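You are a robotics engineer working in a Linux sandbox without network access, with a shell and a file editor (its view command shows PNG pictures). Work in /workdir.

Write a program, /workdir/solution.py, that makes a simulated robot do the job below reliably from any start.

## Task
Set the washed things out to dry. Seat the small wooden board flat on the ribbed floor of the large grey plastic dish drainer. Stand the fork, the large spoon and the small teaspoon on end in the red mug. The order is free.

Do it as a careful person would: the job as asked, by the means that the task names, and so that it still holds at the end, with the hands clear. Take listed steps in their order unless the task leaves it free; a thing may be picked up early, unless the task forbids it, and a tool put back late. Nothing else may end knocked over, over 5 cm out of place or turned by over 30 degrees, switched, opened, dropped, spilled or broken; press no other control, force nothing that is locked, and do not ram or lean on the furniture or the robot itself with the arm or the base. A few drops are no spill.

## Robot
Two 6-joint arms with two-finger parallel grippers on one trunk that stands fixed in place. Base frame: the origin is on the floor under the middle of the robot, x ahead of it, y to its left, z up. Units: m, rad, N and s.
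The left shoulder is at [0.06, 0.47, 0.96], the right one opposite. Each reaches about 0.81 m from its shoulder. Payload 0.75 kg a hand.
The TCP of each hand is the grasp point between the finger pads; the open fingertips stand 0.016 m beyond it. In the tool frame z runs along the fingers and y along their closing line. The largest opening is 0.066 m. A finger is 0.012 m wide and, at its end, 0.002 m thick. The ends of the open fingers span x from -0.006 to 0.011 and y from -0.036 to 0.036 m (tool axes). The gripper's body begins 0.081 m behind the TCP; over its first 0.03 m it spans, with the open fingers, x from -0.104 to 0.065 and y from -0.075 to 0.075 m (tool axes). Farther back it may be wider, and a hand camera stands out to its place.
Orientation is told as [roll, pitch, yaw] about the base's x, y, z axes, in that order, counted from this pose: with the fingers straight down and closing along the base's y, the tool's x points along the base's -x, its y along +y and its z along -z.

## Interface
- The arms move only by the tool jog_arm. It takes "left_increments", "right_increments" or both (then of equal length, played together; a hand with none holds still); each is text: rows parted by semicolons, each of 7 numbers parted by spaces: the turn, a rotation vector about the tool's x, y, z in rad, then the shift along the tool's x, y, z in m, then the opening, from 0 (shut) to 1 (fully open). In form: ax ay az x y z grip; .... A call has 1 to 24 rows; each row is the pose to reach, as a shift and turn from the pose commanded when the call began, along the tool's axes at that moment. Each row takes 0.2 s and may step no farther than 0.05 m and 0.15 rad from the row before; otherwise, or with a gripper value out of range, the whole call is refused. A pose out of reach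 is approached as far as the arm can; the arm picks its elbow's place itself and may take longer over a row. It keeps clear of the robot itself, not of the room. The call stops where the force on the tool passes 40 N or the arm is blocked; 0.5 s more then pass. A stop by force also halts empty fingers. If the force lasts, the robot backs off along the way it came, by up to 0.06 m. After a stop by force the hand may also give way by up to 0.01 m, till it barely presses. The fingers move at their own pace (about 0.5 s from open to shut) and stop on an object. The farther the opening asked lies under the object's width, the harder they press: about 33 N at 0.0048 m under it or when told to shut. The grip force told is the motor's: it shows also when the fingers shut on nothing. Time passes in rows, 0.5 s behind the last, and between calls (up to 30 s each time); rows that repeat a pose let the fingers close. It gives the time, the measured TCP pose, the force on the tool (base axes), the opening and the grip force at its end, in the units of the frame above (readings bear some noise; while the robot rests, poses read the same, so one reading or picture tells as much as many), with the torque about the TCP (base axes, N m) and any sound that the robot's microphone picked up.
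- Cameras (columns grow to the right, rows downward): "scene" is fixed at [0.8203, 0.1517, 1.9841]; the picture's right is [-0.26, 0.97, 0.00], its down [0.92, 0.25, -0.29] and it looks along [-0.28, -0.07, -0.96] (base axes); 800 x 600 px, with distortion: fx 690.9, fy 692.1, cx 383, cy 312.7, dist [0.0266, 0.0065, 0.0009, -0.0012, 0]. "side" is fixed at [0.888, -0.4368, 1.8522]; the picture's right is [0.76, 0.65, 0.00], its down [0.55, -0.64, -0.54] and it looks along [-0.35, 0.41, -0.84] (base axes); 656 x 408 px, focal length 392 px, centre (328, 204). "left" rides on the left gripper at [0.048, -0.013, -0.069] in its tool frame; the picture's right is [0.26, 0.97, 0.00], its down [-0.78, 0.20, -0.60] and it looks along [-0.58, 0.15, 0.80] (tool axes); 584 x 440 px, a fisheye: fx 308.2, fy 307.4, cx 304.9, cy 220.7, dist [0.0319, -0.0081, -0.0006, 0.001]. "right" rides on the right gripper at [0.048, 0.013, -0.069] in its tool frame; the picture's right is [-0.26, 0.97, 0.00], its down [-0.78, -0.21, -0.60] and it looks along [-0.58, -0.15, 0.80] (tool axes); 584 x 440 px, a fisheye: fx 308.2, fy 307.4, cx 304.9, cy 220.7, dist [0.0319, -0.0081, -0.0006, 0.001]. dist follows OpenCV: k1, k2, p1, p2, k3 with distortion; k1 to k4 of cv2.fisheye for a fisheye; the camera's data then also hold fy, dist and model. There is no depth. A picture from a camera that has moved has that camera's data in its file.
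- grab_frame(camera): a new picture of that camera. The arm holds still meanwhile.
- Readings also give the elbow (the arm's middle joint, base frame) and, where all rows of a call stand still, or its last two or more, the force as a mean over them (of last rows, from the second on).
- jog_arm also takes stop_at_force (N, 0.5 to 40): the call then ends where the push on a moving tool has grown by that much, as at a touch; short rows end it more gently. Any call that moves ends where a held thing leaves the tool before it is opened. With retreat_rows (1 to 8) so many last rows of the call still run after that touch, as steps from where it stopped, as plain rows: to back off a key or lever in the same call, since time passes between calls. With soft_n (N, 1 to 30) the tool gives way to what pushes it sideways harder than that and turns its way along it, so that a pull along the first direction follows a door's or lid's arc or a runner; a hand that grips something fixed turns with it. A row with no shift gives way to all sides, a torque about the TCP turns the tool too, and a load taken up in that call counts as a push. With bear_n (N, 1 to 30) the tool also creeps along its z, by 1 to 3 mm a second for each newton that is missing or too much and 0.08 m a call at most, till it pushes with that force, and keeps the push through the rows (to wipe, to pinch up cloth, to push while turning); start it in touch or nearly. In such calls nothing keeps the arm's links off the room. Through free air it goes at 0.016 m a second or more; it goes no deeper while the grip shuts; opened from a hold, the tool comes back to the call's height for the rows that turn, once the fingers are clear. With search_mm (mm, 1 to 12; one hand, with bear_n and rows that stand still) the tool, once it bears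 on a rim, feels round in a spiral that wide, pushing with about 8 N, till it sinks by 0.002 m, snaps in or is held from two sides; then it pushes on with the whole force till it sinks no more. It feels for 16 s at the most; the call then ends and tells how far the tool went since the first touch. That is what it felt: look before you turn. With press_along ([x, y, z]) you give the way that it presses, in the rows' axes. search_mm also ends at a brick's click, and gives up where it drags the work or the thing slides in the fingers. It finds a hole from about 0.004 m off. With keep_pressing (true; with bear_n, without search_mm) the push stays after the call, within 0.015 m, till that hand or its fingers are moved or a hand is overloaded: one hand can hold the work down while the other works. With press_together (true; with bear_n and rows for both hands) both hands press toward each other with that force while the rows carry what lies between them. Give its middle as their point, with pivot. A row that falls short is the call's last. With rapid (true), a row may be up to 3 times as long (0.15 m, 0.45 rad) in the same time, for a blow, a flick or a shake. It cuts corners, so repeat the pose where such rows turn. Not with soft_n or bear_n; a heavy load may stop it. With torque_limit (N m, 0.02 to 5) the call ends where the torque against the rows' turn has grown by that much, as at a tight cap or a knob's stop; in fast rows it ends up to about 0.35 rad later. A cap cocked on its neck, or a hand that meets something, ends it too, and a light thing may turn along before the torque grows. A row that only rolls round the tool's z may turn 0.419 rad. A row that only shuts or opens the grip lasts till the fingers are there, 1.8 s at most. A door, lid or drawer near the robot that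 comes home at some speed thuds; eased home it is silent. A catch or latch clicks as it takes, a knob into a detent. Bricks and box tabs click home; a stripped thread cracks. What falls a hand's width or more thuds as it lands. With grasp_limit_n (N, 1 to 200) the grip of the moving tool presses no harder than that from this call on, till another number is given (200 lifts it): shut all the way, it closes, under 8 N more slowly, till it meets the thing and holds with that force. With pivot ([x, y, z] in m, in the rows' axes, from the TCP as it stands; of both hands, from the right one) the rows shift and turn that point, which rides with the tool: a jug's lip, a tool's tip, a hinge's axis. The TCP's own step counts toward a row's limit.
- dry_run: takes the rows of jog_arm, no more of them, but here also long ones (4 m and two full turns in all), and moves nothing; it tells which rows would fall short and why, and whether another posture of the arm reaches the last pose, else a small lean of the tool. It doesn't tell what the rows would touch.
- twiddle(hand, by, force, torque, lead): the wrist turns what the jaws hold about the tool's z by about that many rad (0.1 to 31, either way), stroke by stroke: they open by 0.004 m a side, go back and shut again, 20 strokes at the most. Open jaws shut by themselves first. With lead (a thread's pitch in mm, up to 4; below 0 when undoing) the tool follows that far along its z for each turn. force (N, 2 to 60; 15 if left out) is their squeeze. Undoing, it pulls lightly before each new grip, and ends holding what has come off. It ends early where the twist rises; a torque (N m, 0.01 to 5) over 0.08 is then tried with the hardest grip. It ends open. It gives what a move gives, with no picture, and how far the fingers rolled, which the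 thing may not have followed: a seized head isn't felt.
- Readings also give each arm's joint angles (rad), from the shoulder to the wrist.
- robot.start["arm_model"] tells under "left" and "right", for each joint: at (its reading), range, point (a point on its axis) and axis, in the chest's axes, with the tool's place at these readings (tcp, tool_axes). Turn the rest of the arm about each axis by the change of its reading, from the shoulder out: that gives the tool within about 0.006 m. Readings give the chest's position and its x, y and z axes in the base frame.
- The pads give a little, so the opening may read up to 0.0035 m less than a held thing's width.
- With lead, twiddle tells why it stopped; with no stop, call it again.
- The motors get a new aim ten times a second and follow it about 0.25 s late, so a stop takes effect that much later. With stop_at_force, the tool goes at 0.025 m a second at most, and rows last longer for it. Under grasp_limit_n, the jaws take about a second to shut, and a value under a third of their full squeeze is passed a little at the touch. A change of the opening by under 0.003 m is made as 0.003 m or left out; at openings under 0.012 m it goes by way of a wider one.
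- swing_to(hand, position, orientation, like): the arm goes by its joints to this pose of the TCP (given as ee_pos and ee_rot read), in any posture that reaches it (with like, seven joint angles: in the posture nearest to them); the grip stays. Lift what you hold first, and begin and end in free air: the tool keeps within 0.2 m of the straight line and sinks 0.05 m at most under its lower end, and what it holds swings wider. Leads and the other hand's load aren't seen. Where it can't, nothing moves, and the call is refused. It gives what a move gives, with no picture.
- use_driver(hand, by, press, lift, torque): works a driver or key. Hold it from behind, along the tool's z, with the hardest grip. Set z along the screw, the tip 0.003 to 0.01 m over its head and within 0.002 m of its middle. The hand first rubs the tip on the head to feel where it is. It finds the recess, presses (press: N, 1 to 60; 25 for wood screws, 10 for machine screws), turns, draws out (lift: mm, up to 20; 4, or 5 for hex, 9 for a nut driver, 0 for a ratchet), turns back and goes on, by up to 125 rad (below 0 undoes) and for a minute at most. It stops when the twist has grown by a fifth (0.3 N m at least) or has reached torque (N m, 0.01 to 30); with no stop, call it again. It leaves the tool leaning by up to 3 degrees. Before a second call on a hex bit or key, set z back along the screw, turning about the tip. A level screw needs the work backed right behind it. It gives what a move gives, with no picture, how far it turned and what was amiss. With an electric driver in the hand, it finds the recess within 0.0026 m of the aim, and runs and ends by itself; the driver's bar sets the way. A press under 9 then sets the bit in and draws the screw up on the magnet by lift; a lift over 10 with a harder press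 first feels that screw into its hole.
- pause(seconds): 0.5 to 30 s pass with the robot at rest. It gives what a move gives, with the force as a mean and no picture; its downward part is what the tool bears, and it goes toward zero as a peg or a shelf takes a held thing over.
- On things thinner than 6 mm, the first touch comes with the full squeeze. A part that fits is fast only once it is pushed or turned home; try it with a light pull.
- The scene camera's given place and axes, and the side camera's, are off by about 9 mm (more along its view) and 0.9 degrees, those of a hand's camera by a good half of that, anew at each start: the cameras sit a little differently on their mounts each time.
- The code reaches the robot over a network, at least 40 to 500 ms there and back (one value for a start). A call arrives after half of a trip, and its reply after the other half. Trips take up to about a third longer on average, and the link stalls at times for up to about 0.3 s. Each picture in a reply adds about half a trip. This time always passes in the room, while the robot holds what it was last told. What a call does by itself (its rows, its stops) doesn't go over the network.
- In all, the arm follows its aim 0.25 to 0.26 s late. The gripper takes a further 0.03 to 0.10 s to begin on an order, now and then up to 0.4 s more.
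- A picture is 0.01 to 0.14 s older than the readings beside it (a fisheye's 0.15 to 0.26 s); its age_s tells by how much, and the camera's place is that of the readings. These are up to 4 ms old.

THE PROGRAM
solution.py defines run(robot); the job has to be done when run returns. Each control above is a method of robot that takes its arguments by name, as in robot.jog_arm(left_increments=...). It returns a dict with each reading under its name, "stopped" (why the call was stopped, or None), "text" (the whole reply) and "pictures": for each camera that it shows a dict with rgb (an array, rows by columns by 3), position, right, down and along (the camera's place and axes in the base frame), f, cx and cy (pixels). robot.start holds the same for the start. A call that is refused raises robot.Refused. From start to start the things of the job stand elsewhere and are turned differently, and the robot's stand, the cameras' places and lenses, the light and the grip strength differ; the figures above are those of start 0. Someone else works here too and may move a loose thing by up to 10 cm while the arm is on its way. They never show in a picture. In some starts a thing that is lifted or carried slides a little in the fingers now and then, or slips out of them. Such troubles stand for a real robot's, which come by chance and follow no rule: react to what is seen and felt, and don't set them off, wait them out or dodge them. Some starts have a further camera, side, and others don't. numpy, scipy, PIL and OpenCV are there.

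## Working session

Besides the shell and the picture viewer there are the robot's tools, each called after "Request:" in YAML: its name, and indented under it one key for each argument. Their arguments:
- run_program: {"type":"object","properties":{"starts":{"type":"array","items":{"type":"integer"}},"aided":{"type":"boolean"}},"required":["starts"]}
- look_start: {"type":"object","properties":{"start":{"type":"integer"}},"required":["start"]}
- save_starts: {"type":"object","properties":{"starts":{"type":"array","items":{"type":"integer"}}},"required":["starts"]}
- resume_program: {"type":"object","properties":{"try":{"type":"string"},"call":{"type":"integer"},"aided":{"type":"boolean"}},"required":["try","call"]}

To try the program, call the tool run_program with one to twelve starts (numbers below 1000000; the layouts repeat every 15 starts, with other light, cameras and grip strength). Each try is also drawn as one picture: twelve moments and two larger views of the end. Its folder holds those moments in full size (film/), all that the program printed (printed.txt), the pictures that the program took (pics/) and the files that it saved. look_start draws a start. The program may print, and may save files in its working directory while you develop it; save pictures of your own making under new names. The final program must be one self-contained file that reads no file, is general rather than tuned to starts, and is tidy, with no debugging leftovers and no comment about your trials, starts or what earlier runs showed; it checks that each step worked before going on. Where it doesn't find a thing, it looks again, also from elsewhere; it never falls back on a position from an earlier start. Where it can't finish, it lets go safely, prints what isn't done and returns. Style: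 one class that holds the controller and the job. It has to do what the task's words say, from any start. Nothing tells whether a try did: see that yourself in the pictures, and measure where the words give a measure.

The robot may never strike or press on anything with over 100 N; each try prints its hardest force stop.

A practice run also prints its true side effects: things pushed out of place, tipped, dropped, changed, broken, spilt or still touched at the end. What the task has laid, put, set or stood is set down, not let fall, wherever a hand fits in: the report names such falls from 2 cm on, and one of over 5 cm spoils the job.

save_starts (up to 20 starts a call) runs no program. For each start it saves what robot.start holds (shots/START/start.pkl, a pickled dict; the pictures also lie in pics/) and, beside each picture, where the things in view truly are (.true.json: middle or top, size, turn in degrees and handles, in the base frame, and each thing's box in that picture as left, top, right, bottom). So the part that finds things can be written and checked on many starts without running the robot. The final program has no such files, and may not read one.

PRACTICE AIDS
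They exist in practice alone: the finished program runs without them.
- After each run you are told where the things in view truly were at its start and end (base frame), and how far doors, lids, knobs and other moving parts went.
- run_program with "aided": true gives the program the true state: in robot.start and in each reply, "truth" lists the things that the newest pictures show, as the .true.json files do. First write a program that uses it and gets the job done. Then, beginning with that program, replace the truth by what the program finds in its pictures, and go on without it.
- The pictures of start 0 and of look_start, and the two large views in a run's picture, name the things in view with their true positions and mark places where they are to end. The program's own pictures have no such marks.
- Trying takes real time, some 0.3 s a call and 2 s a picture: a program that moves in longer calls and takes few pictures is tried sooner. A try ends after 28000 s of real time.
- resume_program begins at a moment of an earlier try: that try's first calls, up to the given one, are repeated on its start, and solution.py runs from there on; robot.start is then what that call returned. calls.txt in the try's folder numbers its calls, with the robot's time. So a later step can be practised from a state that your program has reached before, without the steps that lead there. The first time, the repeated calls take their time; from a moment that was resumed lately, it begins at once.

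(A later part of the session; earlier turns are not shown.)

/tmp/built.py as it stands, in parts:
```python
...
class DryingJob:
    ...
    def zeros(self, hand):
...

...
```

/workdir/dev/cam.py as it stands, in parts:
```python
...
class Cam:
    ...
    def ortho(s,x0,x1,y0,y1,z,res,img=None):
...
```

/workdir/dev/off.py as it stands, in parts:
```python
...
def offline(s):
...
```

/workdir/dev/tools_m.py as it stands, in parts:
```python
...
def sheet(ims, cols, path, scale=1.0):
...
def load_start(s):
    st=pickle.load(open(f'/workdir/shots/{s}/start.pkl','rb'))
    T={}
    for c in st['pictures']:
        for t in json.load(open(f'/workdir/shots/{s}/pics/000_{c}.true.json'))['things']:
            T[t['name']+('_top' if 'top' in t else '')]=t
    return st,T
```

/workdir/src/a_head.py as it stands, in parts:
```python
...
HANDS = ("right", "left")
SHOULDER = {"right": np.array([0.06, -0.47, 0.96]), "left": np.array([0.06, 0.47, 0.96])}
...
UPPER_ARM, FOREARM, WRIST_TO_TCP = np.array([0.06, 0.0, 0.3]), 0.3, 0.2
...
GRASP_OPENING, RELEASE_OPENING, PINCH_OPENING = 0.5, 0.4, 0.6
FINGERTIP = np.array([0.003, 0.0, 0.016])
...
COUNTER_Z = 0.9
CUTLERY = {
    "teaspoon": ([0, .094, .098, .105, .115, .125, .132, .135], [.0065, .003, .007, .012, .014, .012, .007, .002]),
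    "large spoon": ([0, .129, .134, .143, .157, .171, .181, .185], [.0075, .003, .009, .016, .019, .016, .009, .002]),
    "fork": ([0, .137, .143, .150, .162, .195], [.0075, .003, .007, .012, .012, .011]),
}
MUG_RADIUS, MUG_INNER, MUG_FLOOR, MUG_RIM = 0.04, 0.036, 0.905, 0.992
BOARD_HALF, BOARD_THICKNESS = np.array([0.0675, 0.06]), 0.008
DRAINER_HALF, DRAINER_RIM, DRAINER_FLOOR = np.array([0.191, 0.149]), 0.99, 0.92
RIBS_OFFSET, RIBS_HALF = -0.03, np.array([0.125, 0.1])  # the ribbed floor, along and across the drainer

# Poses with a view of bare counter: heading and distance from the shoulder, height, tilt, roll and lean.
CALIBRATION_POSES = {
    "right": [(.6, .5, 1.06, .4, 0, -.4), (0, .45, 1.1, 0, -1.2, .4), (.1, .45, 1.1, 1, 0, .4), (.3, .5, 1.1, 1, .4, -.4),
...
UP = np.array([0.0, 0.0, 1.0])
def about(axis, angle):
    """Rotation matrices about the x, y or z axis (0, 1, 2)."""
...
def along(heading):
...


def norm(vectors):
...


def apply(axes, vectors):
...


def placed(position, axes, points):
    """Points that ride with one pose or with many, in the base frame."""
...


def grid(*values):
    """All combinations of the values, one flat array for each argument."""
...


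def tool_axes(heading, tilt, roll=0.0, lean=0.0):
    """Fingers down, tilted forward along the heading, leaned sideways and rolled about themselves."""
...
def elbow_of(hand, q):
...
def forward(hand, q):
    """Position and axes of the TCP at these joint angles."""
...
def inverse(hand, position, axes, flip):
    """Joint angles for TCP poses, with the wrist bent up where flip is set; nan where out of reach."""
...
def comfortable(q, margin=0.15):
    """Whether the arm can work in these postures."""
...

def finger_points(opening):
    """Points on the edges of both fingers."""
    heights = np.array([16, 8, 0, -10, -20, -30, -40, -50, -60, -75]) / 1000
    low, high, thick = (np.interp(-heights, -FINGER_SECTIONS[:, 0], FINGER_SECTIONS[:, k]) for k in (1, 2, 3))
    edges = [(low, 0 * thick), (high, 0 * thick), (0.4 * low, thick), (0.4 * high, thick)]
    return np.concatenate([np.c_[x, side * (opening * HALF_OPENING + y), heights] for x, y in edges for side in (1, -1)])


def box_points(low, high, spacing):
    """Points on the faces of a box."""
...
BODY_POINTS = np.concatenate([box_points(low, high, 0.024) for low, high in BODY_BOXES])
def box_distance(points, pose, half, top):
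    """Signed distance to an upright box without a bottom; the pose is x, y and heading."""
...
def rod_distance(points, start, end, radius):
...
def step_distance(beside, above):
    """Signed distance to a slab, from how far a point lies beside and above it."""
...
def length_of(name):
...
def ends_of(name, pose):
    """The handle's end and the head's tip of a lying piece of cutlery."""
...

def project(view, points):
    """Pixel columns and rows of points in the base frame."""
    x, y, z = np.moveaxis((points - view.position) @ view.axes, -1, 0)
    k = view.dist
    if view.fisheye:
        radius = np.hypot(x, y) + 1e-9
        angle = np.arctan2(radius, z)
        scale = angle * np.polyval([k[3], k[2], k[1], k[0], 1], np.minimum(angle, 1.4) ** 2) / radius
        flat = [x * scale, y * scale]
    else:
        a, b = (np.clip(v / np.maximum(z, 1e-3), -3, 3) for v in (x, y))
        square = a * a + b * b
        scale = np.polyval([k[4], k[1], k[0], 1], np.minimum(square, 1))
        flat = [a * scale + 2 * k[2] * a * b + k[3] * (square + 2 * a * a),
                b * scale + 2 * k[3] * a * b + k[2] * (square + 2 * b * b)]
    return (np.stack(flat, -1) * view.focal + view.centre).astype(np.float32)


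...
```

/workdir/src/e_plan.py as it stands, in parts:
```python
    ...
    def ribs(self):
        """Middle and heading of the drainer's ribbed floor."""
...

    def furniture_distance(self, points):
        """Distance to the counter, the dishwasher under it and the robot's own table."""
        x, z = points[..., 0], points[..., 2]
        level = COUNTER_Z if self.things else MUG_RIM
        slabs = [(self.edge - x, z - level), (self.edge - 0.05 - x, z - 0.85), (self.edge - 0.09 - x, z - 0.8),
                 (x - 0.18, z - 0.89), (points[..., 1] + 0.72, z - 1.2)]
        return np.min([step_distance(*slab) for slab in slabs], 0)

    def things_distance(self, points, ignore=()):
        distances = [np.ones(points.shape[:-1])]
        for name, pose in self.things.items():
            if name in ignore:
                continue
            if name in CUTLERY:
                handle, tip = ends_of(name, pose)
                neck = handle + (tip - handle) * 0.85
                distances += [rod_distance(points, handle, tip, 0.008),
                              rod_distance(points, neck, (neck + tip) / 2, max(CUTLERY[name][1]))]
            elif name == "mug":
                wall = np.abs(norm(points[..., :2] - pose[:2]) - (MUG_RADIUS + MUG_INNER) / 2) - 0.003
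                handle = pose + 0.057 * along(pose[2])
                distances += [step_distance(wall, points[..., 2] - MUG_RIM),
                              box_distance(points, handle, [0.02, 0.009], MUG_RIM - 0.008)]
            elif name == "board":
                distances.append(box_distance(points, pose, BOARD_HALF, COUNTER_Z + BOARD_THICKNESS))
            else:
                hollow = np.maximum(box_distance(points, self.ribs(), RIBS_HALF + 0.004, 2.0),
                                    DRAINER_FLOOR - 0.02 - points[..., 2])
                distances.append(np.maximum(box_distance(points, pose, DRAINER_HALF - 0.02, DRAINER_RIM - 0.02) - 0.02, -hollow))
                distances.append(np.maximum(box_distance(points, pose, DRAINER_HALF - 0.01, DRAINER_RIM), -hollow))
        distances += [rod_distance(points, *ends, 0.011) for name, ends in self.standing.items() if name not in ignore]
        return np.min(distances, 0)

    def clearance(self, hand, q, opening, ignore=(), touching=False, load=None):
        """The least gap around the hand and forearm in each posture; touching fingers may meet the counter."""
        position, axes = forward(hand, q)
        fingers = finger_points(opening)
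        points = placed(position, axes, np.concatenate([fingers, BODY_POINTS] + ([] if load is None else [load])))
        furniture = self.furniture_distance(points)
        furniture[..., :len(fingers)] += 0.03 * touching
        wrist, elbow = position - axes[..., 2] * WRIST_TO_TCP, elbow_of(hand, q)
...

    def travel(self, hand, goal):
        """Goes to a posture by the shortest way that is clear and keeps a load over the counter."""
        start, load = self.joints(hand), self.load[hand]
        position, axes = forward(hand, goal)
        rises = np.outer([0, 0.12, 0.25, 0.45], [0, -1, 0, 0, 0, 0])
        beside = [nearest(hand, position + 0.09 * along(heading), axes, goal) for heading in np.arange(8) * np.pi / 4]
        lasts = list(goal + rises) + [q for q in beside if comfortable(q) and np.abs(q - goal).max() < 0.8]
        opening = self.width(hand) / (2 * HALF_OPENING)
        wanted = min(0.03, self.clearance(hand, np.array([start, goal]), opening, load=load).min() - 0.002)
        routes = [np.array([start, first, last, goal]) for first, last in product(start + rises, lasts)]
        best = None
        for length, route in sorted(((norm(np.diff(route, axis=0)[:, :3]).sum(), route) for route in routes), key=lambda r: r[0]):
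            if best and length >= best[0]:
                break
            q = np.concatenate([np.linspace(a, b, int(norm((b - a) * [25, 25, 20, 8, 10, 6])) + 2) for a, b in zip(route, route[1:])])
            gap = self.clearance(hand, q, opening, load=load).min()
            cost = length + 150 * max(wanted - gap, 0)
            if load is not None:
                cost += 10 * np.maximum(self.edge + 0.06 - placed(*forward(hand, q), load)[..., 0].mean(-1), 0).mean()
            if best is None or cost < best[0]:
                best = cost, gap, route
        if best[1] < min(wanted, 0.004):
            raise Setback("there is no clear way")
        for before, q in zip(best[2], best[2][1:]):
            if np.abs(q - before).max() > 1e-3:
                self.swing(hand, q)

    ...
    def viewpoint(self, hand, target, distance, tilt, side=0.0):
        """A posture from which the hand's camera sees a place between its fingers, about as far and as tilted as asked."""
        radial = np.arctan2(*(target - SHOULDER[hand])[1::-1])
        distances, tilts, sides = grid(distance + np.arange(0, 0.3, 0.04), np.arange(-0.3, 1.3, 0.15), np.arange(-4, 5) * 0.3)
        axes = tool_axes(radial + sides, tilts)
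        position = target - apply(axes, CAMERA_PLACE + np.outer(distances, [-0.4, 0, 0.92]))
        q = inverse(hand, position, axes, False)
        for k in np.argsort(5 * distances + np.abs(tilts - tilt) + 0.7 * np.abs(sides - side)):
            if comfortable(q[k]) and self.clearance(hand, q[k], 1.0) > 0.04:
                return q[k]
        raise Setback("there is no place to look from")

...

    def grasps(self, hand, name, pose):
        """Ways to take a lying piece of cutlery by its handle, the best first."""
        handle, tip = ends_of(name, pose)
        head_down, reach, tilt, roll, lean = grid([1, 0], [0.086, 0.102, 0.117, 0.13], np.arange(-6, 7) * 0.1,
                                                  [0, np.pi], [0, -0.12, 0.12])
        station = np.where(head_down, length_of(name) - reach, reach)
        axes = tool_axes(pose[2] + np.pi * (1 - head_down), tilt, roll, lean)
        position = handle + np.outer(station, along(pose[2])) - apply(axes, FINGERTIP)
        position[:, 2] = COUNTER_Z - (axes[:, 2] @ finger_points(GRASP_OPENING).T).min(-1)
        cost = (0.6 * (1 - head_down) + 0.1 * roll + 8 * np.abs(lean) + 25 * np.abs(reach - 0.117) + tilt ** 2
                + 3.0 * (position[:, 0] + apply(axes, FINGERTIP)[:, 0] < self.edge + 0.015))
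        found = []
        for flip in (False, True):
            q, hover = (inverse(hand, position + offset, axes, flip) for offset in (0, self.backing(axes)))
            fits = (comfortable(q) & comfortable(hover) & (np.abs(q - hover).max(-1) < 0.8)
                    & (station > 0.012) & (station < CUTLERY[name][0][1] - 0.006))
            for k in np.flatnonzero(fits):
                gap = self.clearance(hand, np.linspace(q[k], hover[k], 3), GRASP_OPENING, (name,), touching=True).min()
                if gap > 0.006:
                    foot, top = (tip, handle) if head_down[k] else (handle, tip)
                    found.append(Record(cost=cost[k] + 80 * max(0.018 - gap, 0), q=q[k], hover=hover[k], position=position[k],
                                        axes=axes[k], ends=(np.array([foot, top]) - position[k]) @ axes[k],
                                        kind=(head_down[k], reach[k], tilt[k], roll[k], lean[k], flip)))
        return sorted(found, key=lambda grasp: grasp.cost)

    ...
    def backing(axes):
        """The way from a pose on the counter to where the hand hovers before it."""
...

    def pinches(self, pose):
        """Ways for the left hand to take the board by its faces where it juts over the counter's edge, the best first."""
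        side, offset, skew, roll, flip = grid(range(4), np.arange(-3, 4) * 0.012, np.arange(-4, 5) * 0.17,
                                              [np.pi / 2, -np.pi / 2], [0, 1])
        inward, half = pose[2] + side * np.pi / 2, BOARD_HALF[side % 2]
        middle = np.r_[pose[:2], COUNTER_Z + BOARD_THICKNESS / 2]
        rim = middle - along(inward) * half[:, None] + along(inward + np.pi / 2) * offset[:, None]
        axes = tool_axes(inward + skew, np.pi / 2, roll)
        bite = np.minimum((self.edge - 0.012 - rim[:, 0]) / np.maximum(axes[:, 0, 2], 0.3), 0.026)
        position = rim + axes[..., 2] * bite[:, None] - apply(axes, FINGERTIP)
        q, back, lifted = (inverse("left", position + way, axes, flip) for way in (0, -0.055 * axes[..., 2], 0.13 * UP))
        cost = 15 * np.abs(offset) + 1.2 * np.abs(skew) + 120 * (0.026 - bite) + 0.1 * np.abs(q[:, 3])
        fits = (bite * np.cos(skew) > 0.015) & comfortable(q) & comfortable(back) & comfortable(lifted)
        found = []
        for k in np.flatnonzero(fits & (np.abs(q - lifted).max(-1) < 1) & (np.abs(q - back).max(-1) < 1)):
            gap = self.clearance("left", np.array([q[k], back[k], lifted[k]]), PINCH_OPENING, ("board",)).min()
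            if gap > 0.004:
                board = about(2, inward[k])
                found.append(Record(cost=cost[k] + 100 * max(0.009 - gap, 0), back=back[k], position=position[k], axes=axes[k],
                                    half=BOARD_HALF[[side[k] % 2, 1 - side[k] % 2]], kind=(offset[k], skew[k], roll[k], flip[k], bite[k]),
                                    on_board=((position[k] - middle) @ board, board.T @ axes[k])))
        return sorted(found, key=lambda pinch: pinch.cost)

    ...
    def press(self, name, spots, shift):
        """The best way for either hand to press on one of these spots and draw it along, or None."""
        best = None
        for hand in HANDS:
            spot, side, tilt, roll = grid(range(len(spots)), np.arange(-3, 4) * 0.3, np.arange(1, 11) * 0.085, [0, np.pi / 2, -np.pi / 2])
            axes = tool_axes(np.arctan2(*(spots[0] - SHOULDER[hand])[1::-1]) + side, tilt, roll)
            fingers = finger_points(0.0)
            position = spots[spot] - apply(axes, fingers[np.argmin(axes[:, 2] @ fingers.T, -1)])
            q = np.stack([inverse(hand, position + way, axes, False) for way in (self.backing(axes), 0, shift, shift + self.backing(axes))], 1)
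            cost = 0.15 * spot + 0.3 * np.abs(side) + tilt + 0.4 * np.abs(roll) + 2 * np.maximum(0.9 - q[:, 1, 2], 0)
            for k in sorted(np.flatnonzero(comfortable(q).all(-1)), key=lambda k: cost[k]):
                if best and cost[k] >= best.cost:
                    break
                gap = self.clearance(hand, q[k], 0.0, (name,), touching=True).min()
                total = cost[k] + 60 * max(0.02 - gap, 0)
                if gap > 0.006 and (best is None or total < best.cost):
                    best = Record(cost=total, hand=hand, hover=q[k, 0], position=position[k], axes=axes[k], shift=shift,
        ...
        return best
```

```bash
cd /workdir; python - <<'E'
s=open('src/e_plan.py').read()
a=s.index('    def furniture_distance'); b=s.index('    def travel')
s=s[:a]+'''    def furniture_distance(self, points):
        """Distance to the counter, the dishwasher under it, the robot's own table and the bottles far to the right."""
        x, y, z = np.moveaxis(points, -1, 0)
        level = COUNTER_Z if self.things else MUG_RIM
        distance = np.minimum(step_distance(self.edge - x, z - level), y + 0.72)
        low = z < COUNTER_Z + FAR
        for beside, top in ((self.edge - 0.05 - x[low], 0.85), (self.edge - 0.09 - x[low], 0.8), (x[low] - 0.18, 0.89)):
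            distance[low] = np.minimum(distance[low], step_distance(beside, z[low] - top))
        return distance

    def thing_distance(self, name, points):
        if name in self.standing:
            return rod_distance(points, *self.standing[name], 0.011)
        pose = self.things[name]
        if name in CUTLERY:
            handle, tip = ends_of(name, pose)
            head = handle + np.outer([0.85, 0.9], tip - handle)
            return np.minimum(rod_distance(points, handle, tip, 0.008), rod_distance(points, *head, max(CUTLERY[name][1])))
        if name == "mug":
            wall = np.abs(norm(points[:, :2] - pose[:2]) - (MUG_RADIUS + MUG_INNER) / 2) - 0.003
            return np.minimum(step_distance(wall, points[:, 2] - MUG_RIM),
                              box_distance(points, pose + 0.057 * along(pose[2]), [0.02, 0.009], MUG_RIM - 0.008))
        if name == "board":
            return box_distance(points, pose, BOARD_HALF, COUNTER_Z + BOARD_THICKNESS)
        return np.maximum(box_distance(points, pose, DRAINER_HALF, DRAINER_RIM),
                          -box_distance(points, self.ribs(), RIBS_HALF + 0.004, 2.0))

    def things_distance(self, points, ignore=()):
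        distance = np.full(points.shape[:-1], FAR)
        for name in (self.things.keys() | self.standing.keys()) - set(ignore):
            x, y = self.things["mug" if name in self.standing else name][:2]
            radius, top = (0.1, 1.12) if name in self.standing else EXTENT.get(name, (0.1, 0.92))
            near = (points[..., 2] < top + FAR) & (np.hypot(points[..., 0] - x, points[..., 1] - y) < radius + FAR)
            if near.any():
                distance[near] = np.minimum(distance[near], self.thing_distance(name, points[near]))
        return distance

    def clearance(self, hand, q, opening, ignore=(), touching=False, load=None):
        """The least gap around the hand and forearm in each posture; touching fingers may meet the counter."""
        position, axes = forward(hand, q)
        fingers = finger_points(opening)
        points = placed(position, axes, np.concatenate([fingers, BODY_POINTS] + ([] if load is None else [load])))
        furniture = self.furniture_distance(points)
        furniture[..., :len(fingers)] += 0.03 * touching
        wrist, elbow = position - axes[..., 2] * WRIST_TO_TCP, elbow_of(hand, q)
        forearm = np.stack([wrist + (elbow - wrist) * share for share in (0, 0.15, 0.3, 0.5)], -2) - 0.035 * UP
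        return np.minimum(np.minimum(furniture, self.things_distance(points, ignore)).min(-1),
                          np.minimum(self.furniture_distance(forearm), self.things_distance(forearm, ignore)).min(-1))

'''+s[b:]
a=s.index('    def grasps'); b=s.index('    def pinches')
s=s[:a]+'''    def grasps(self, name, pose, reaches=(0.102, 0.117, 0.13)):
        """Ways for the right hand to take a lying piece of cutlery by its handle, so far from its foot; the best first."""
        handle, tip = ends_of(name, pose)
        head_down, reach, tilt, roll, lean, flip = grid([1, 0], reaches, np.arange(-7, 9) * 0.1, [0, np.pi], [0, -0.12, 0.12], [0, 1])
        station = np.where(head_down, length_of(name) - reach, reach)
        axes = tool_axes(pose[2] + np.pi * (1 - head_down), tilt, roll, lean)
        spot = handle + np.outer(station, along(pose[2]))
        position = spot - apply(axes, FINGERTIP)
        position[:, 2] = COUNTER_Z - (axes[:, 2] @ finger_points(GRASP_OPENING).T).min(-1)
        q, hover = (inverse("right", position + way, axes, flip) for way in (0, hovering(axes)))
        fits = np.flatnonzero(smooth(q, hover) & (station > 0.012) & (station < CUTLERY[name][0][1] - 0.005))
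        gap = np.zeros(len(q))
        gap[fits] = self.clearance("right", np.linspace(q[fits], hover[fits], 3), GRASP_OPENING, (name,), True).min(0)
        cost = (0.6 * (1 - head_down) + 0.1 * roll + 8 * np.abs(lean) + 25 * np.abs(reach - 0.117) + tilt ** 2
                + 0.3 * (spot[:, 0] < self.edge + 0.01) + 80 * np.maximum(0.018 - gap, 0))
        return [Record(cost=cost[k], hover=hover[k], position=position[k], axes=axes[k], pose=pose,
                       hold=(head_down[k], reach[k], tilt[k], roll[k]), kind=(head_down[k], reach[k], tilt[k], roll[k], lean[k], flip[k], gap[k]),
                       ends=(np.array([tip, handle] if head_down[k] else [handle, tip]) - position[k]) @ axes[k])
                for k in np.argsort(cost) if gap[k] > 0.007]

    def insertion(self, grasp):
        """The best way to stand what a grasp holds in the mug, or None."""
        mug = np.r_[self.things["mug"][:2], MUG_FLOOR + 0.004]
        radial = bearing("right", mug)
        slot, lean, spin, flip = grid(np.arange(-5, 7) * np.pi / 6, [0.2, 0.36], np.arange(18) * np.pi / 9, [0, 1])
        foot, top = grasp.ends
        shaft = (top - foot) / norm(top - foot)
        across = np.array([0.0, 1.0, 0.0]) - shaft * shaft[1]
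        across /= norm(across)
        axes = about(2, radial + slot) @ about(1, lean) @ about(2, spin) @ np.array([np.cross(across, shaft), across, shaft])
        position = mug + along(radial + slot) * (0.027 - 0.085 * np.tan(lean))[:, None] - apply(axes, foot)
        above = np.r_[mug[:2], MUG_RIM + 0.018] - apply(axes, foot)
        q, hover, back = (inverse("right", p, axes, flip) for p in (position, above, position + leaving(axes)))
        cost = (0.5 * np.maximum(np.abs(slot) - 1.6, 0) + 2.5 * (lean - 0.2) + 0.2 * np.abs(np.sin(spin))
                + 0.08 * np.abs(hover - grasp.hover).sum(-1) + 0.5 * np.maximum(0.4 - np.abs(q[:, 4]), 0))
        shafts = placed(np.linspace(position, above, 4), axes, np.linspace(foot, top, 12))
        for ends in self.standing.values():
            cost += 60 * np.maximum(0.025 - rod_distance(shafts, *ends, 0).min(-1), 0).mean(0)
        fits = np.flatnonzero(smooth(q, hover) & smooth(q, back))
        fits = fits[np.argsort(cost[fits])[:100]]
        gap = np.zeros(len(q))
        gap[fits] = np.minimum(self.clearance("right", np.array([q[fits], back[fits]]), RELEASE_OPENING).min(0),
                               self.clearance("right", np.linspace(q[fits], hover[fits], 4)[1:], 0.2).min(0))
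        cost = np.where(gap > 0.004, cost + 100 * np.maximum(0.016 - gap, 0), np.inf)
        k = np.argmin(cost)
        return None if np.isinf(cost[k]) else Record(cost=cost[k], hover=hover[k], above=above[k], position=position[k],
                                                     axes=axes[k], mug=self.things["mug"], kind=(slot[k], lean[k], spin[k], flip[k], gap[k]))

    def plan_cutlery(self, name, pose):
        """The best grasp from which a piece can be stood in the mug, with the cost of both, or None."""
        best, tried = None, set()
        for grasp in self.grasps(name, pose):
            if len(tried) == 16 or best and grasp.cost + 0.5 >= best.total:
                break
            if grasp.hold not in tried:
                tried.add(grasp.hold)
                insertion = self.insertion(grasp)
                if insertion and (best is None or grasp.cost + insertion.cost < best.total):
                    best, grasp.total, grasp.ins = grasp, grasp.cost + insertion.cost, insertion
        return best

'''+s[b:]
s=s.replace("self.backing(axes)","hovering(axes)").replace("np.arctan2(*(target - SHOULDER[hand])[1::-1])","bearing(hand, target)").replace("np.arctan2(*(spots[0] - SHOULDER[hand])[1::-1])","bearing(hand, spots[0])")
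open('src/e_plan.py','w').write(s)
s=open('src/a_head.py').read()
s=s.replace('''def finger_points''','''def smooth(q, other):
    """Whether the arm can work in both postures and go from one to the other without turning its wrist over."""
    return comfortable(q) & comfortable(other) & (np.abs(q - other).max(-1) < 0.9)


def bearing(hand, point):
    return np.arctan2(point[1] - SHOULDER[hand][1], point[0] - SHOULDER[hand][0])


def hovering(axes):
    """The way from a pose on the counter to where the hand hovers before it."""
    return 0.02 * UP - 0.035 * axes[..., 2]


def leaving(axes):
    """The way that the hand backs off what it has stood in the mug."""
    return 0.012 * UP - 0.05 * axes[..., 2]


def finger_points''')
s=s.replace('''
# Poses with a view''','''EXTENT = {"mug": (0.08, MUG_RIM), "drainer": (0.25, DRAINER_RIM)}  # radius and top of the tall things
FAR = 0.045  # gaps wider than this don't count

# Poses with a view''')
open('src/a_head.py','w').write(s)
E
cat > t_.py <<'E'
import tools_m
from off import *
r=lambda k: tuple(round(float(x),3) for x in k)
for s in range(15):
    j=offline(s); del j.things['board']
    for n in sorted(CUTLERY,key=lambda n:norm(j.things[n][:2]-j.things['mug'][:2])):
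        t=time.time(); g=j.plan_cutlery(n,j.things[n]); pose=j.things.pop(n)
        if not g: print(s,n,'NONE',len(j.grasps(n,pose,np.arange(0.02,0.17,0.02)))); continue
        i=g.ins; j.standing[n]=placed(i.position,i.axes,g.ends)
        print(s,'%-4s %.2f g%.2f'%(n[:4],g.total,g.cost),r(g.kind),r(i.kind),'%.1fs'%(time.time()-t))
E
python t_.py
```

```text
0 larg 1.45 g1.14 (1.0, 0.13, 0.6, 0.0, 0.0, 0.0, 0.012) (0.524, 0.2, 3.142, 0.0, 0.04) 0.1s
0 teas 0.98 g0.34 (1.0, 0.117, 0.2, 0.0, 0.0, 0.0, 0.03) (-1.571, 0.2, 3.84, 0.0, 0.017) 0.2s
0 fork 1.40 g0.31 (1.0, 0.117, 0.0, 3.142, 0.0, 0.0, 0.03) (2.094, 0.2, 3.142, 0.0, 0.019) 0.5s
1 larg 0.70 g0.42 (1.0, 0.117, 0.6, 0.0, 0.0, 1.0, 0.017) (-0.524, 0.2, 3.142, 1.0, 0.028) 0.1s
1 teas 1.18 g0.01 (1.0, 0.117, -0.1, 0.0, 0.0, 0.0, 0.028) (1.571, 0.2, 0.698, 0.0, 0.012) 0.2s
1 fork 1.02 g0.09 (1.0, 0.117, 0.3, 0.0, 0.0, 0.0, 0.03) (-1.571, 0.2, 5.585, 0.0, 0.018) 0.6s
2 teas 1.87 g0.47 (1.0, 0.117, -0.4, 3.142, 0.0, 0.0, 0.021) (2.094, 0.2, 3.142, 0.0, 0.01) 0.2s
2 large spoon NONE 6
2 fork 0.56 g0.04 (1.0, 0.117, 0.2, 0.0, 0.0, 0.0, 0.03) (-0.524, 0.2, 4.887, 0.0, 0.017) 0.2s
3 larg 3.33 g2.99 (1.0, 0.13, 0.8, 3.142, -0.12, 0.0, 0.009) (0.0, 0.2, 0.0, 0.0, 0.04) 0.0s
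3 teas 0.82 g0.00 (1.0, 0.117, 0.0, 0.0, 0.0, 0.0, 0.019) (1.571, 0.2, 0.349, 0.0, 0.016) 0.0s
3 fork 0.83 g0.09 (1.0, 0.117, 0.3, 0.0, 0.0, 0.0, 0.03) (-1.571, 0.2, 5.934, 0.0, 0.018) 0.5s
4 teas 0.26 g0.01 (1.0, 0.117, 0.1, 0.0, 0.0, 0.0, 0.027) (0.524, 0.2, 3.142, 0.0, 0.019) 0.1s
4 larg 1.38 g0.76 (0.0, 0.117, 0.4, 0.0, 0.0, 0.0, 0.029) (-1.571, 0.2, 3.84, 0.0, 0.019) 0.2s
4 fork 1.40 g0.31 (1.0, 0.117, 0.0, 3.142, 0.0, 0.0, 0.03) (2.094, 0.2, 3.142, 0.0, 0.019) 0.6s
5 teas 0.31 g0.01 (1.0, 0.117, 0.1, 0.0, 0.0, 0.0, 0.03) (-1.571, 0.2, 3.142, 0.0, 0.019) 0.1s
5 larg 1.39 g0.82 (0.0, 0.117, 0.2, 0.0, 0.0, 0.0, 0.016) (1.571, 0.2, 0.349, 0.0, 0.022) 0.5s
5 fork NONE 353
6 teas 0.36 g0.09 (1.0, 0.117, 0.3, 0.0, 0.0, 0.0, 0.024) (0.524, 0.2, 3.142, 0.0, 0.025) 0.0s
6 larg 0.68 g0.09 (1.0, 0.117, 0.3, 0.0, 0.0, 0.0, 0.03) (-1.571, 0.2, 5.585, 0.0, 0.021) 0.1s
6 fork 1.10 g0.09 (1.0, 0.117, 0.3, 0.0, 0.0, 0.0, 0.03) (2.094, 0.2, 0.0, 0.0, 0.018) 0.6s
7 larg 0.54 g0.16 (1.0, 0.117, 0.4, 0.0, 0.0, 1.0, 0.03) (-0.524, 0.2, 3.142, 1.0, 0.026) 0.0s
7 teaspoon NONE 21
7 fork 0.77 g0.09 (1.0, 0.117, 0.3, 0.0, 0.0, 0.0, 0.03) (1.571, 0.2, 0.698, 0.0, 0.023) 0.3s
8 teas 1.85 g1.22 (1.0, 0.117, 0.0, 0.0, -0.12, 0.0, 0.015) (-1.047, 0.2, 3.142, 0.0, 0.012) 0.3s
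8 larg 0.74 g0.16 (1.0, 0.117, 0.4, 0.0, 0.0, 0.0, 0.03) (1.571, 0.2, 0.698, 0.0, 0.023) 0.0s
8 fork 1.35 g0.04 (1.0, 0.117, 0.2, 0.0, 0.0, 0.0, 0.03) (-2.094, 0.2, 4.887, 0.0, 0.019) 0.6s
9 teas 0.66 g0.31 (1.0, 0.117, 0.1, 0.0, 0.0, 0.0, 0.03) (-0.524, 0.2, 3.142, 0.0, 0.019) 0.1s
9 larg 0.82 g0.16 (1.0, 0.117, 0.4, 0.0, 0.0, 0.0, 0.03) (1.571, 0.2, 2.094, 0.0, 0.023) 0.1s
9 fork 1.14 g0.04 (1.0, 0.117, 0.2, 0.0, 0.0, 0.0, 0.03) (-1.571, 0.2, 4.887, 1.0, 0.019) 0.6s
10 larg 0.28 g0.04 (1.0, 0.117, 0.2, 0.0, 0.0, 0.0, 0.027) (1.047, 0.2, 3.142, 0.0, 0.025) 0.0s
10 teas 3.24 g1.36 (1.0, 0.117, -0.3, 3.142, 0.12, 1.0, 0.03) (2.094, 0.2, 3.84, 0.0, 0.01) 0.5s
10 fork 0.77 g0.09 (1.0, 0.117, 0.3, 0.0, 0.0, 0.0, 0.03) (-1.571, 0.2, 5.585, 0.0, 0.021) 0.4s
11 larg 1.04 g0.64 (1.0, 0.117, 0.8, 0.0, 0.0, 1.0, 0.022) (-0.524, 0.2, 3.84, 1.0, 0.026) 0.0s
11 teas 0.54 g0.04 (1.0, 0.117, 0.2, 0.0, 0.0, 0.0, 0.03) (1.571, 0.2, 2.443, 0.0, 0.017) 0.1s
11 fork 1.30 g0.04 (1.0, 0.117, 0.2, 0.0, 0.0, 0.0, 0.03) (-2.094, 0.2, 5.236, 1.0, 0.021) 0.6s
12 larg 0.46 g0.16 (1.0, 0.117, 0.4, 0.0, 0.0, 0.0, 0.03) (0.524, 0.2, 3.142, 0.0, 0.026) 0.0s
12 teas 1.00 g0.34 (1.0, 0.117, 0.2, 0.0, 0.0, 0.0, 0.03) (-1.571, 0.2, 3.84, 0.0, 0.017) 0.3s
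12 fork 1.23 g0.01 (1.0, 0.117, 0.1, 0.0, 0.0, 0.0, 0.03) (1.571, 0.2, 1.396, 1.0, 0.016) 0.6s
13 larg 0.58 g0.25 (1.0, 0.117, 0.5, 0.0, 0.0, 1.0, 0.03) (-0.524, 0.2, 3.142, 1.0, 0.027) 0.0s
13 teas 2.27 g1.31 (1.0, 0.117, -0.2, 3.142, -0.12, 0.0, 0.03) (1.571, 0.2, 3.84, 0.0, 0.013) 0.5s
13 fork 2.02 g0.35 (1.0, 0.117, -0.2, 3.142, 0.0, 0.0, 0.03) (-2.094, 0.2, 2.443, 1.0, 0.012) 0.6s
14 teas 0.55 g0.32 (1.0, 0.117, 0.1, 0.0, 0.0, 0.0, 0.014) (0.524, 0.2, 3.142, 0.0, 0.019) 0.1s
14 larg 1.95 g1.24 (0.0, 0.117, 0.8, 0.0, 0.0, 0.0, 0.03) (-1.571, 0.2, 4.887, 0.0, 0.025) 0.1s
14 fork 1.15 g0.04 (1.0, 0.117, 0.2, 0.0, 0.0, 0.0, 0.03) (1.571, 0.2, 1.396, 0.0, 0.019) 0.5s
```

```bash
cd /workdir; python - <<'E'
s=open('src/e_plan.py').read()
a=s.index('    def pinches')
s=s[:a]+'''    def is_free(self, name, poses, margin):
        """Whether a thing can slide through these poses and rest on the counter in the last."""
        points = np.array([footprint(name, pose) for pose in poses])
        gaps = self.things_distance(points, (name,)).min(-1)
        return (gaps[-1] > margin and gaps.min() >= min(margin, gaps[0]) - 0.001
                and (name == "board" or points[-1, :, 0].min() > self.edge - 0.02 and poses[-1][0] > self.edge + 0.055))

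    def plan_turning(self, name):
        """A grasp, and a better place to lay an awkward piece of cutlery with it, or None."""
        pose, best, tried = self.things[name], None, 0
        grasps = self.grasps(name, pose, np.arange(0.021, 0.17, 0.016))[:60]
        if not grasps:
            return None
        x, y, side = grid(self.edge + np.arange(3, 7) * 0.035, SHOULDER["right"][1] + np.arange(-1, 7) * 0.05, np.arange(-3, 4) * 0.4)
        places = np.c_[x, y, np.arctan2(y - SHOULDER["right"][1], x - SHOULDER["right"][0]) + side]
        remote = np.maximum(norm(places[:, :2] - SHOULDER["right"][:2]) - 0.56, 0)
        for place in places[np.argsort(4 * norm(places[:, :2] - pose[:2]) + 0.6 * np.abs(side) + 10 * remote)]:
            if not self.is_free(name, [place], 0.04):
                continue
            position, axes = carried(np.array([g.position for g in grasps]), np.array([g.axes for g in grasps]), pose, place)
            flip = np.array([g.hover[4] < 0 for g in grasps])
            q, hover = (inverse("right", position + way, axes, flip) for way in (0, hovering(axes)))
            for k in np.flatnonzero(smooth(q, hover))[:5]:
                if self.clearance("right", np.array([q[k], hover[k]]), GRASP_OPENING, (name,), True).min() > 0.012:
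                    after, tried = self.plan_cutlery(name, place), tried + 1
                    if after and (best is None or after.total + 0.3 * grasps[k].cost < best.cost):
                        best = Record(cost=after.total + 0.3 * grasps[k].cost, grasp=grasps[k], place=place,
                                      hover=hover[k], position=position[k], axes=axes[k])
                    break
            if tried >= (8 if best else 30):
                break
        return best

    def press(self, name, spots, shift):
        """The best way for either hand to press on one of these spots and draw it along, or None."""
        best, fingers = None, finger_points(0.0)
        for hand in HANDS if len(spots) else ():
            spot, side, tilt, roll = grid(range(len(spots)), np.arange(-3, 4) * 0.3, np.arange(1, 11) * 0.085, [0, np.pi / 2, -np.pi / 2])
            axes = tool_axes(bearing(hand, spots[0]) + side, tilt, roll)
            position = spots[spot] - apply(axes, FINGERTIP)
            position[:, 2] = spots[spot, 2] - (axes[:, 2] @ fingers.T).min(-1)
            q = np.array([inverse(hand, position + way, axes, False) for way in (hovering(axes), 0, shift, shift + hovering(axes))])
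            cost = 0.1 * spot + 0.3 * np.abs(side) + tilt + 0.4 * np.abs(roll) + 2 * np.maximum(0.9 - q[1, :, 2], 0)
            fits = np.flatnonzero(smooth(q[0], q[1]) & smooth(q[1], q[2]) & smooth(q[2], q[3]))
            fits = fits[np.argsort(cost[fits])[:400]]
            gap = np.zeros(len(cost))
            gap[fits] = self.clearance(hand, q[:, fits], 0.0, (name,), True).min(0)
            cost = np.where(gap > 0.008, cost + 60 * np.maximum(0.022 - gap, 0), np.inf)
            k = np.argmin(cost)
            if cost[k] < (best.cost if best else np.inf):
                best = Record(cost=cost[k], hand=hand, hover=q[0, k], position=position[k], axes=axes[k], shift=shift,
                              pose=self.things[name], kind=(spot[k], side[k], tilt[k], roll[k], gap[k]))
        return best

    def plan_sliding(self, name):
        """How to slide a piece of cutlery to where it can be taken, or None."""
        pose, options = self.things[name], []
        handle, _ = ends_of(name, pose)
        spots = handle + np.outer(CUTLERY[name][0][1] * np.array([0.6, 0.4, 0.8, 0.2]), along(pose[2])) + 0.002 * UP
        for distance, heading in product((0.04, 0.08), np.arange(12) * np.pi / 6):
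            shift = distance * along(heading)
            if self.is_free(name, np.linspace(pose, pose + shift, 6), 0.012):
                after = self.plan_cutlery(name, pose + shift)
                remote = norm((pose + shift - SHOULDER["right"])[:2])
                options.append(((after.total if after else 5 + 20 * remote) + 5 * distance, shift))
        for cost, shift in sorted(options, key=lambda option: option[0])[:8]:
            press = self.press(name, spots[spots[:, 0] + min(shift[0], 0) > self.edge + 0.02], shift)
            if press:
                press.cost = cost
                return press
        return None

    def pinches(self, pose):
        """Ways for the left hand to take the board by its faces where it juts over the counter's edge, the best first."""
        side, offset, skew, roll, flip = grid(range(4), np.arange(-3, 4) * 0.012, np.arange(-4, 5) * 0.17,
                                              [np.pi / 2, -np.pi / 2], [0, 1])
        inward = pose[2] + side * np.pi / 2
        middle = np.r_[pose[:2], COUNTER_Z + BOARD_THICKNESS / 2]
        rim = middle - along(inward) * BOARD_HALF[side % 2, None] + along(inward + np.pi / 2) * offset[:, None]
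        axes = tool_axes(inward + skew, np.pi / 2, roll)
        room = self.edge - 0.006 - 0.008 * np.abs(axes[:, 1, 2]) - rim[:, 0]
        bite = np.minimum(room / np.maximum(axes[:, 0, 2], 0.3), 0.026)
        position = rim + axes[..., 2] * bite[:, None] - apply(axes, FINGERTIP)
        q, back, lifted = (inverse("left", position + way, axes, flip) for way in (0, -0.05 * axes[..., 2], BOARD_LIFT))
        fits = np.flatnonzero((bite * np.cos(skew) > 0.016) & smooth(q, back) & smooth(q, lifted))
        gap = np.zeros(len(q))
        gap[fits] = self.clearance("left", np.array([q[fits], back[fits], lifted[fits]]), PINCH_OPENING, ("board",)).min(0)
        cost = (15 * np.abs(offset) + 1.2 * np.abs(skew) + 120 * (0.026 - bite) + 0.1 * np.abs(q[:, 3])
                + 100 * np.maximum(0.008 - gap, 0))
        return [Record(cost=cost[k], back=back[k], position=position[k], axes=axes[k], pose=pose,
                       half=BOARD_HALF[side[k] % 2], kind=(offset[k], skew[k], roll[k], flip[k], bite[k], gap[k]),
                       on_board=((position[k] - middle) @ about(2, inward[k]), about(2, -inward[k]) @ axes[k]))
                for k in np.argsort(cost) if gap[k] > 0.004]

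    def laying(self, pinch):
        """The best way to lay the pinched board on the ribs, or None.

        Its far edge is set down first; then the lower finger lets the near edge down and slips out.
        """
        ribs, (place, grip), half = self.ribs(), pinch.on_board, pinch.half
        turned, slope, steeper, flip = grid(np.arange(-3, 4) * 0.25, (0.68, 0.8, 0.92), (0.15, 0.3, 0.45), (0, 1))
        level, ahead = about(2, ribs[2] + turned), along(ribs[2] + turned)
        foot = np.r_[ribs[:2], DRAINER_FLOOR] + ahead * (half - 0.008)
        poses = []
        for angle, rise, short in ((0.4 * slope, 0.1, 0.03), (slope - 0.1, 0.045, 0), (slope, 0.01, 0), (slope, -0.001, 0)):
            board = level @ about(1, angle)
            poses.append((foot + rise * UP - short * ahead + board @ (place + [-half, 0, BOARD_THICKNESS / 2]), board @ grip))
        axes, fingers = level @ about(1, slope + steeper) @ grip, finger_points(1.0)
        low = (foot + level @ [0.014 - 2 * half, (place + grip @ FINGERTIP)[1], 0.005]
               - apply(axes, fingers[np.argmin(axes[:, 2] @ fingers.T, -1)]))
        poses += [(low + way, axes) for way in (0, -0.024 * ahead, 0.06 * UP - 0.03 * ahead)]
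        q = np.array([inverse("left", *pose, flip) for pose in poses])
        fits = np.flatnonzero(smooth(q[1:], q[:-1]).all(0))
        gap = np.zeros(len(slope))
        gap[fits] = np.minimum(self.clearance("left", q[:4, fits], 0.45, ("board",)).min(0),
                               self.clearance("left", np.r_[[(q[3] + q[4]) / 2], q[4:]][:, fits], 1.0, ("board",)).min(0))
        cost = np.where(gap > 0.003, np.abs(turned) + slope + steeper + 0.08 * np.abs(q[0] - pinch.back).sum(-1)
                        + 150 * np.maximum(0.012 - gap, 0), np.inf)
        k = np.argmin(cost)
        return None if np.isinf(cost[k]) else Record(cost=cost[k], entry=q[0, k], poses=[(p[k], a[k]) for p, a in poses],
                                                     kind=(turned[k], slope[k], steeper[k], flip[k], gap[k]))

    def plan_board(self, pose):
        """The best pinch from which the board can be laid on the ribs, with the cost of both, or None."""
        best = None
        for pinch in self.pinches(pose)[:8]:
            laying = self.laying(pinch)
            if laying and (best is None or pinch.cost + laying.cost < best.total):
                best, pinch.total, pinch.lay = pinch, pinch.cost + laying.cost, laying
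        return best

    def plan_drawing(self):
        """How to draw the board one stretch toward a place at the counter's edge where it can be pinched, or None."""
        pose, options = self.things["board"], []
        for aside in np.arange(-5, 6) * 0.02:
            place = np.array([self.edge + BOARD_INSET, pose[1] + aside, pose[2]])
            for corner in ((pose + place) / 2, pose + [0, aside, 0]):
                if self.is_free("board", np.r_[np.linspace(pose, corner, 5), np.linspace(corner, place, 5)], 0.006):
                    after = self.plan_board(place)
                    if after:
                        options.append((after.total + 12 * abs(aside), (corner if aside and corner[0] == pose[0] else place) - pose))
                    break
        spots = np.r_[pose[:2], COUNTER_Z + BOARD_THICKNESS] + np.array(
            [[0.008, 0, 0], [0.008, 0.035, 0], [0.008, -0.035, 0], [-0.03, 0, 0], [-0.03, 0.03, 0], [-0.03, -0.03, 0]])
        for _, way in sorted(options, key=lambda option: option[0])[:4]:
            for stretch in (0.07, 0.035):
                shift = way * min(1 + 0.004 / (norm(way) + 1e-6), stretch / (norm(way) + 1e-6))
                press = self.press("board", spots[spots[:, 0] + shift[0] > self.edge + 0.02], shift)
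                if press:
                    return press
        return None

'''
open('src/e_plan.py','w').write(s)
s=open('src/a_head.py').read()
s=s.replace('''def project(view''','''def footprint(name, pose):
    """Points that mark the room which the board or a piece of cutlery takes on the counter."""
    if name == "board":
        points = box_points(np.r_[-BOARD_HALF, 0], np.r_[BOARD_HALF, 0], 0.02)
    else:
        stations = np.linspace(0, length_of(name), 16)
        points = np.concatenate([np.c_[stations - stations[-1] / 2, side * np.interp(stations, *CUTLERY[name]), 0 * stations]
                                 for side in (1, -1)])
    return placed(np.r_[pose[:2], COUNTER_Z + 0.004], about(2, pose[2]), points)


def carried(position, axes, pose, new_pose):
    """A pose of the tool, moved along with a thing from one place on the counter to another."""
    change = about(2, new_pose[2] - pose[2])
    return (position - np.r_[pose[:2], 0]) @ change.T + np.r_[new_pose[:2], 0], change @ axes


def project(view''')
s=s.replace('''EXTENT = {''','''BOARD_INSET = 0.028  # how far inside the counter's edge the board's middle stays
BOARD_LIFT = np.array([0.06, 0.0, 0.13])
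EXTENT = {''')
open('src/a_head.py','w').write(s)
E
cat > t_.py <<'E'
import tools_m
from off import *
r=lambda k: tuple(round(float(x),3) for x in k)
for s in range(15):
    j=offline(s); t=time.time()
    for it in range(5):
        p=j.plan_board(j.things['board'])
        if p and j.things['board'][0]<j.edge+0.035: print(s,'  pinch %.2f'%p.total,r(p.kind),r(p.lay.kind),'%.1fs'%(time.time()-t)); break
        d=j.plan_drawing()
        if not d: print(s,'NO DRAW'); break
        print(s,'draw',d.hand,d.shift,r(d.kind),end=';'); j.things['board']=j.things['board']+d.shift*(1-0.004/norm(d.shift))
    del j.things['board']
    for n in sorted(CUTLERY,key=lambda n:norm(j.things[n][:2]-j.things['mug'][:2])):
      for it in range(3):
        t=time.time(); g=j.plan_cutlery(n,j.things[n])
        if g and g.total<1.8: break
        a=j.plan_turning(n)
        if a and (not g or a.cost<g.total-0.3): print('    ',n,g and round(g.total,2),'turn %.2f'%a.cost,j.things[n],a.place,r(a.grasp.kind),'%.1fs'%(time.time()-t)); j.things[n]=a.place; continue
        if g and g.total<2.6: print('    ',n,'accept',g.total); break
        a=j.plan_sliding(n); print('    ',n,g and round(g.total,2),'slide',a and (a.cost,a.hand,a.shift,r(a.kind)),'%.1fs'%(time.time()-t))
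        if a: j.things[n]=j.things[n]+a.shift
      j.things.pop(n)
      if g: j.standing[n]=placed(g.ins.position,g.ins.axes,g.ends)
E
python t_.py
```

```text
0 NO DRAW
1 NO DRAW
2 NO DRAW
     teaspoon 1.87 turn 0.42 [ 0.613 -0.311 -2.793] [ 0.593 -0.52   1.106] (1.0, 0.117, -0.4, 3.142, 0.0, 0.0, 0.021) 0.5s
     large spoon None slide (1.7352205558005966, 'right', array([-0.069,  0.04 ,  0.   ]), (0.0, -0.6, 0.85, -1.571, 0.014)) 1.3s
3 NO DRAW
     large spoon 3.33 turn 0.89 [ 0.538 -0.091  0.14 ] [ 0.628 -0.42  -0.712] (1.0, 0.165, 0.8, 0.0, 0.0, 0.0, 0.015) 0.6s
4 NO DRAW
5 NO DRAW
     fork None turn 2.52 [ 0.648 -0.433 -1.937] [ 0.558 -0.52  -0.5  ] (1.0, 0.117, -0.2, 0.0, 0.12, 0.0, 0.029) 5.2s
     fork accept 2.218163751666297
6 NO DRAW
7 NO DRAW
     teaspoon None turn 1.10 [ 0.618 -0.27   2.88 ] [ 0.558 -0.32   0.693] (1.0, 0.117, -0.4, 3.142, -0.12, 0.0, 0.018) 2.0s
8 NO DRAW
     teaspoon 1.85 turn 0.67 [ 0.532 -0.269  2.95 ] [ 0.593 -0.42   0.494] (1.0, 0.117, -0.2, 0.0, -0.12, 0.0, 0.016) 0.9s
9 NO DRAW
10 NO DRAW
     teaspoon 3.24 turn 0.93 [ 0.626 -0.33  -1.606] [ 0.558 -0.32  -0.507] (1.0, 0.117, -0.3, 0.0, 0.12, 0.0, 0.027) 2.6s
11 NO DRAW
12 NO DRAW
13 NO DRAW
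     teaspoon 2.27 turn 0.74 [ 0.611 -0.359  2.321] [ 0.558 -0.37  -0.202] (1.0, 0.117, -0.4, 3.142, 0.0, 0.0, 0.03) 2.2s
     fork 2.02 turn 1.08 [ 0.621 -0.491 -2.74 ] [ 0.558 -0.47  -0.4  ] (1.0, 0.117, -0.2, 0.0, 0.0, 0.0, 0.03) 5.1s
14 NO DRAW
     large spoon accept 1.9497621517832897
```

```bash
cd /workdir; cat > t_.py <<'E'
import tools_m
from off import *
r=lambda k: tuple(round(float(x),3) for x in k)
j=offline(0); pose=j.things['board']; place=np.array([j.edge+0.028,pose[1],pose[2]])
print(j.is_free('board',np.linspace(pose,place,5),0.006)); P=j.pinches(place); print(len(P),[r(p.kind) for p in P[:3]])
print(j.things_distance(footprint('board',pose),('board',)).min(), footprint('board',pose).shape)
if P: print(j.laying(P[0]))
E
python t_.py
```

```text
True
0 []
0.0400032586742899 (128, 3)
```

```bash
cd /workdir; cat > t_.py <<'E'
import tools_m
from off import *
j=offline(0); 
axes=tool_axes(0.1,np.pi/2,np.pi/2); p=np.array([0.4427,0.016,0.904])-axes@FINGERTIP
for f in (0,1):
  q=np.array([inverse('left',p+w,axes,f) for w in (0,-0.05*axes[:,2],BOARD_LIFT)]); print(q,comfortable(q),j.clearance('left',q,0.6,('board',)))
pts=placed(*forward('left',q),np.r_[finger_points(0.6),BODY_POINTS]); d=j.furniture_distance(pts); print(d.min(-1),pts[np.arange(3),d.argmin(-1)]); d=j.things_distance(pts,('board',)); print(d.min(-1),pts[np.arange(3),d.argmin(-1)])
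E
python t_.py
```

```text
[[-1.233  0.92   1.337  1.723  1.387 -0.7  ]
 [-1.331  0.895  1.393  1.663  1.465 -0.721]
 [-1.126  0.752  1.173  1.695  1.248 -0.375]] [ True  True  True] [ 0.009 -0.011  0.045]
[[-1.233  0.92   1.337 -1.419 -1.387  2.442]
 [-1.331  0.895  1.393 -1.479 -1.465  2.42 ]
 [-1.126  0.752  1.173 -1.447 -1.248  2.767]] [ True  True  True] [ 0.009 -0.011  0.045]
[ 0.009 -0.011  0.072] [[ 0.443  0.009  0.884]
 [ 0.152 -0.054  0.879]
 [ 0.411 -0.032  0.959]]
[0.045 0.045 0.045] [[0.443 0.009 0.924]
 [0.394 0.004 0.924]
 [0.503 0.009 1.054]]
```

```bash
cd /workdir; cat > t_.py <<'E'
from tools_m import *
from cam import *
ims=[]
for z in (0.80,0.835,0.88):
  for s in (0,1,6,9):
    st,T=load_start(s); c=Cam(st['pictures']['scene'])
    o=c.ortho(-0.1,0.4,-0.4,0.4,z,0.002); o=(255*(o/255)**0.6).astype(np.uint8)
    for x in (0.1,0.15,0.2): o[int((x+0.1)/0.002),::3]=(255,0,0)
    cv2.putText(o,'%d z%.3f cam %s'%(s,z,np.round(c.p,2)),(5,20),0,0.5,(255,255,0),1); ims.append(o)
sheet(ims,4,'/tmp/a.png')
E
python t_.py
```

```text
(no output)
```

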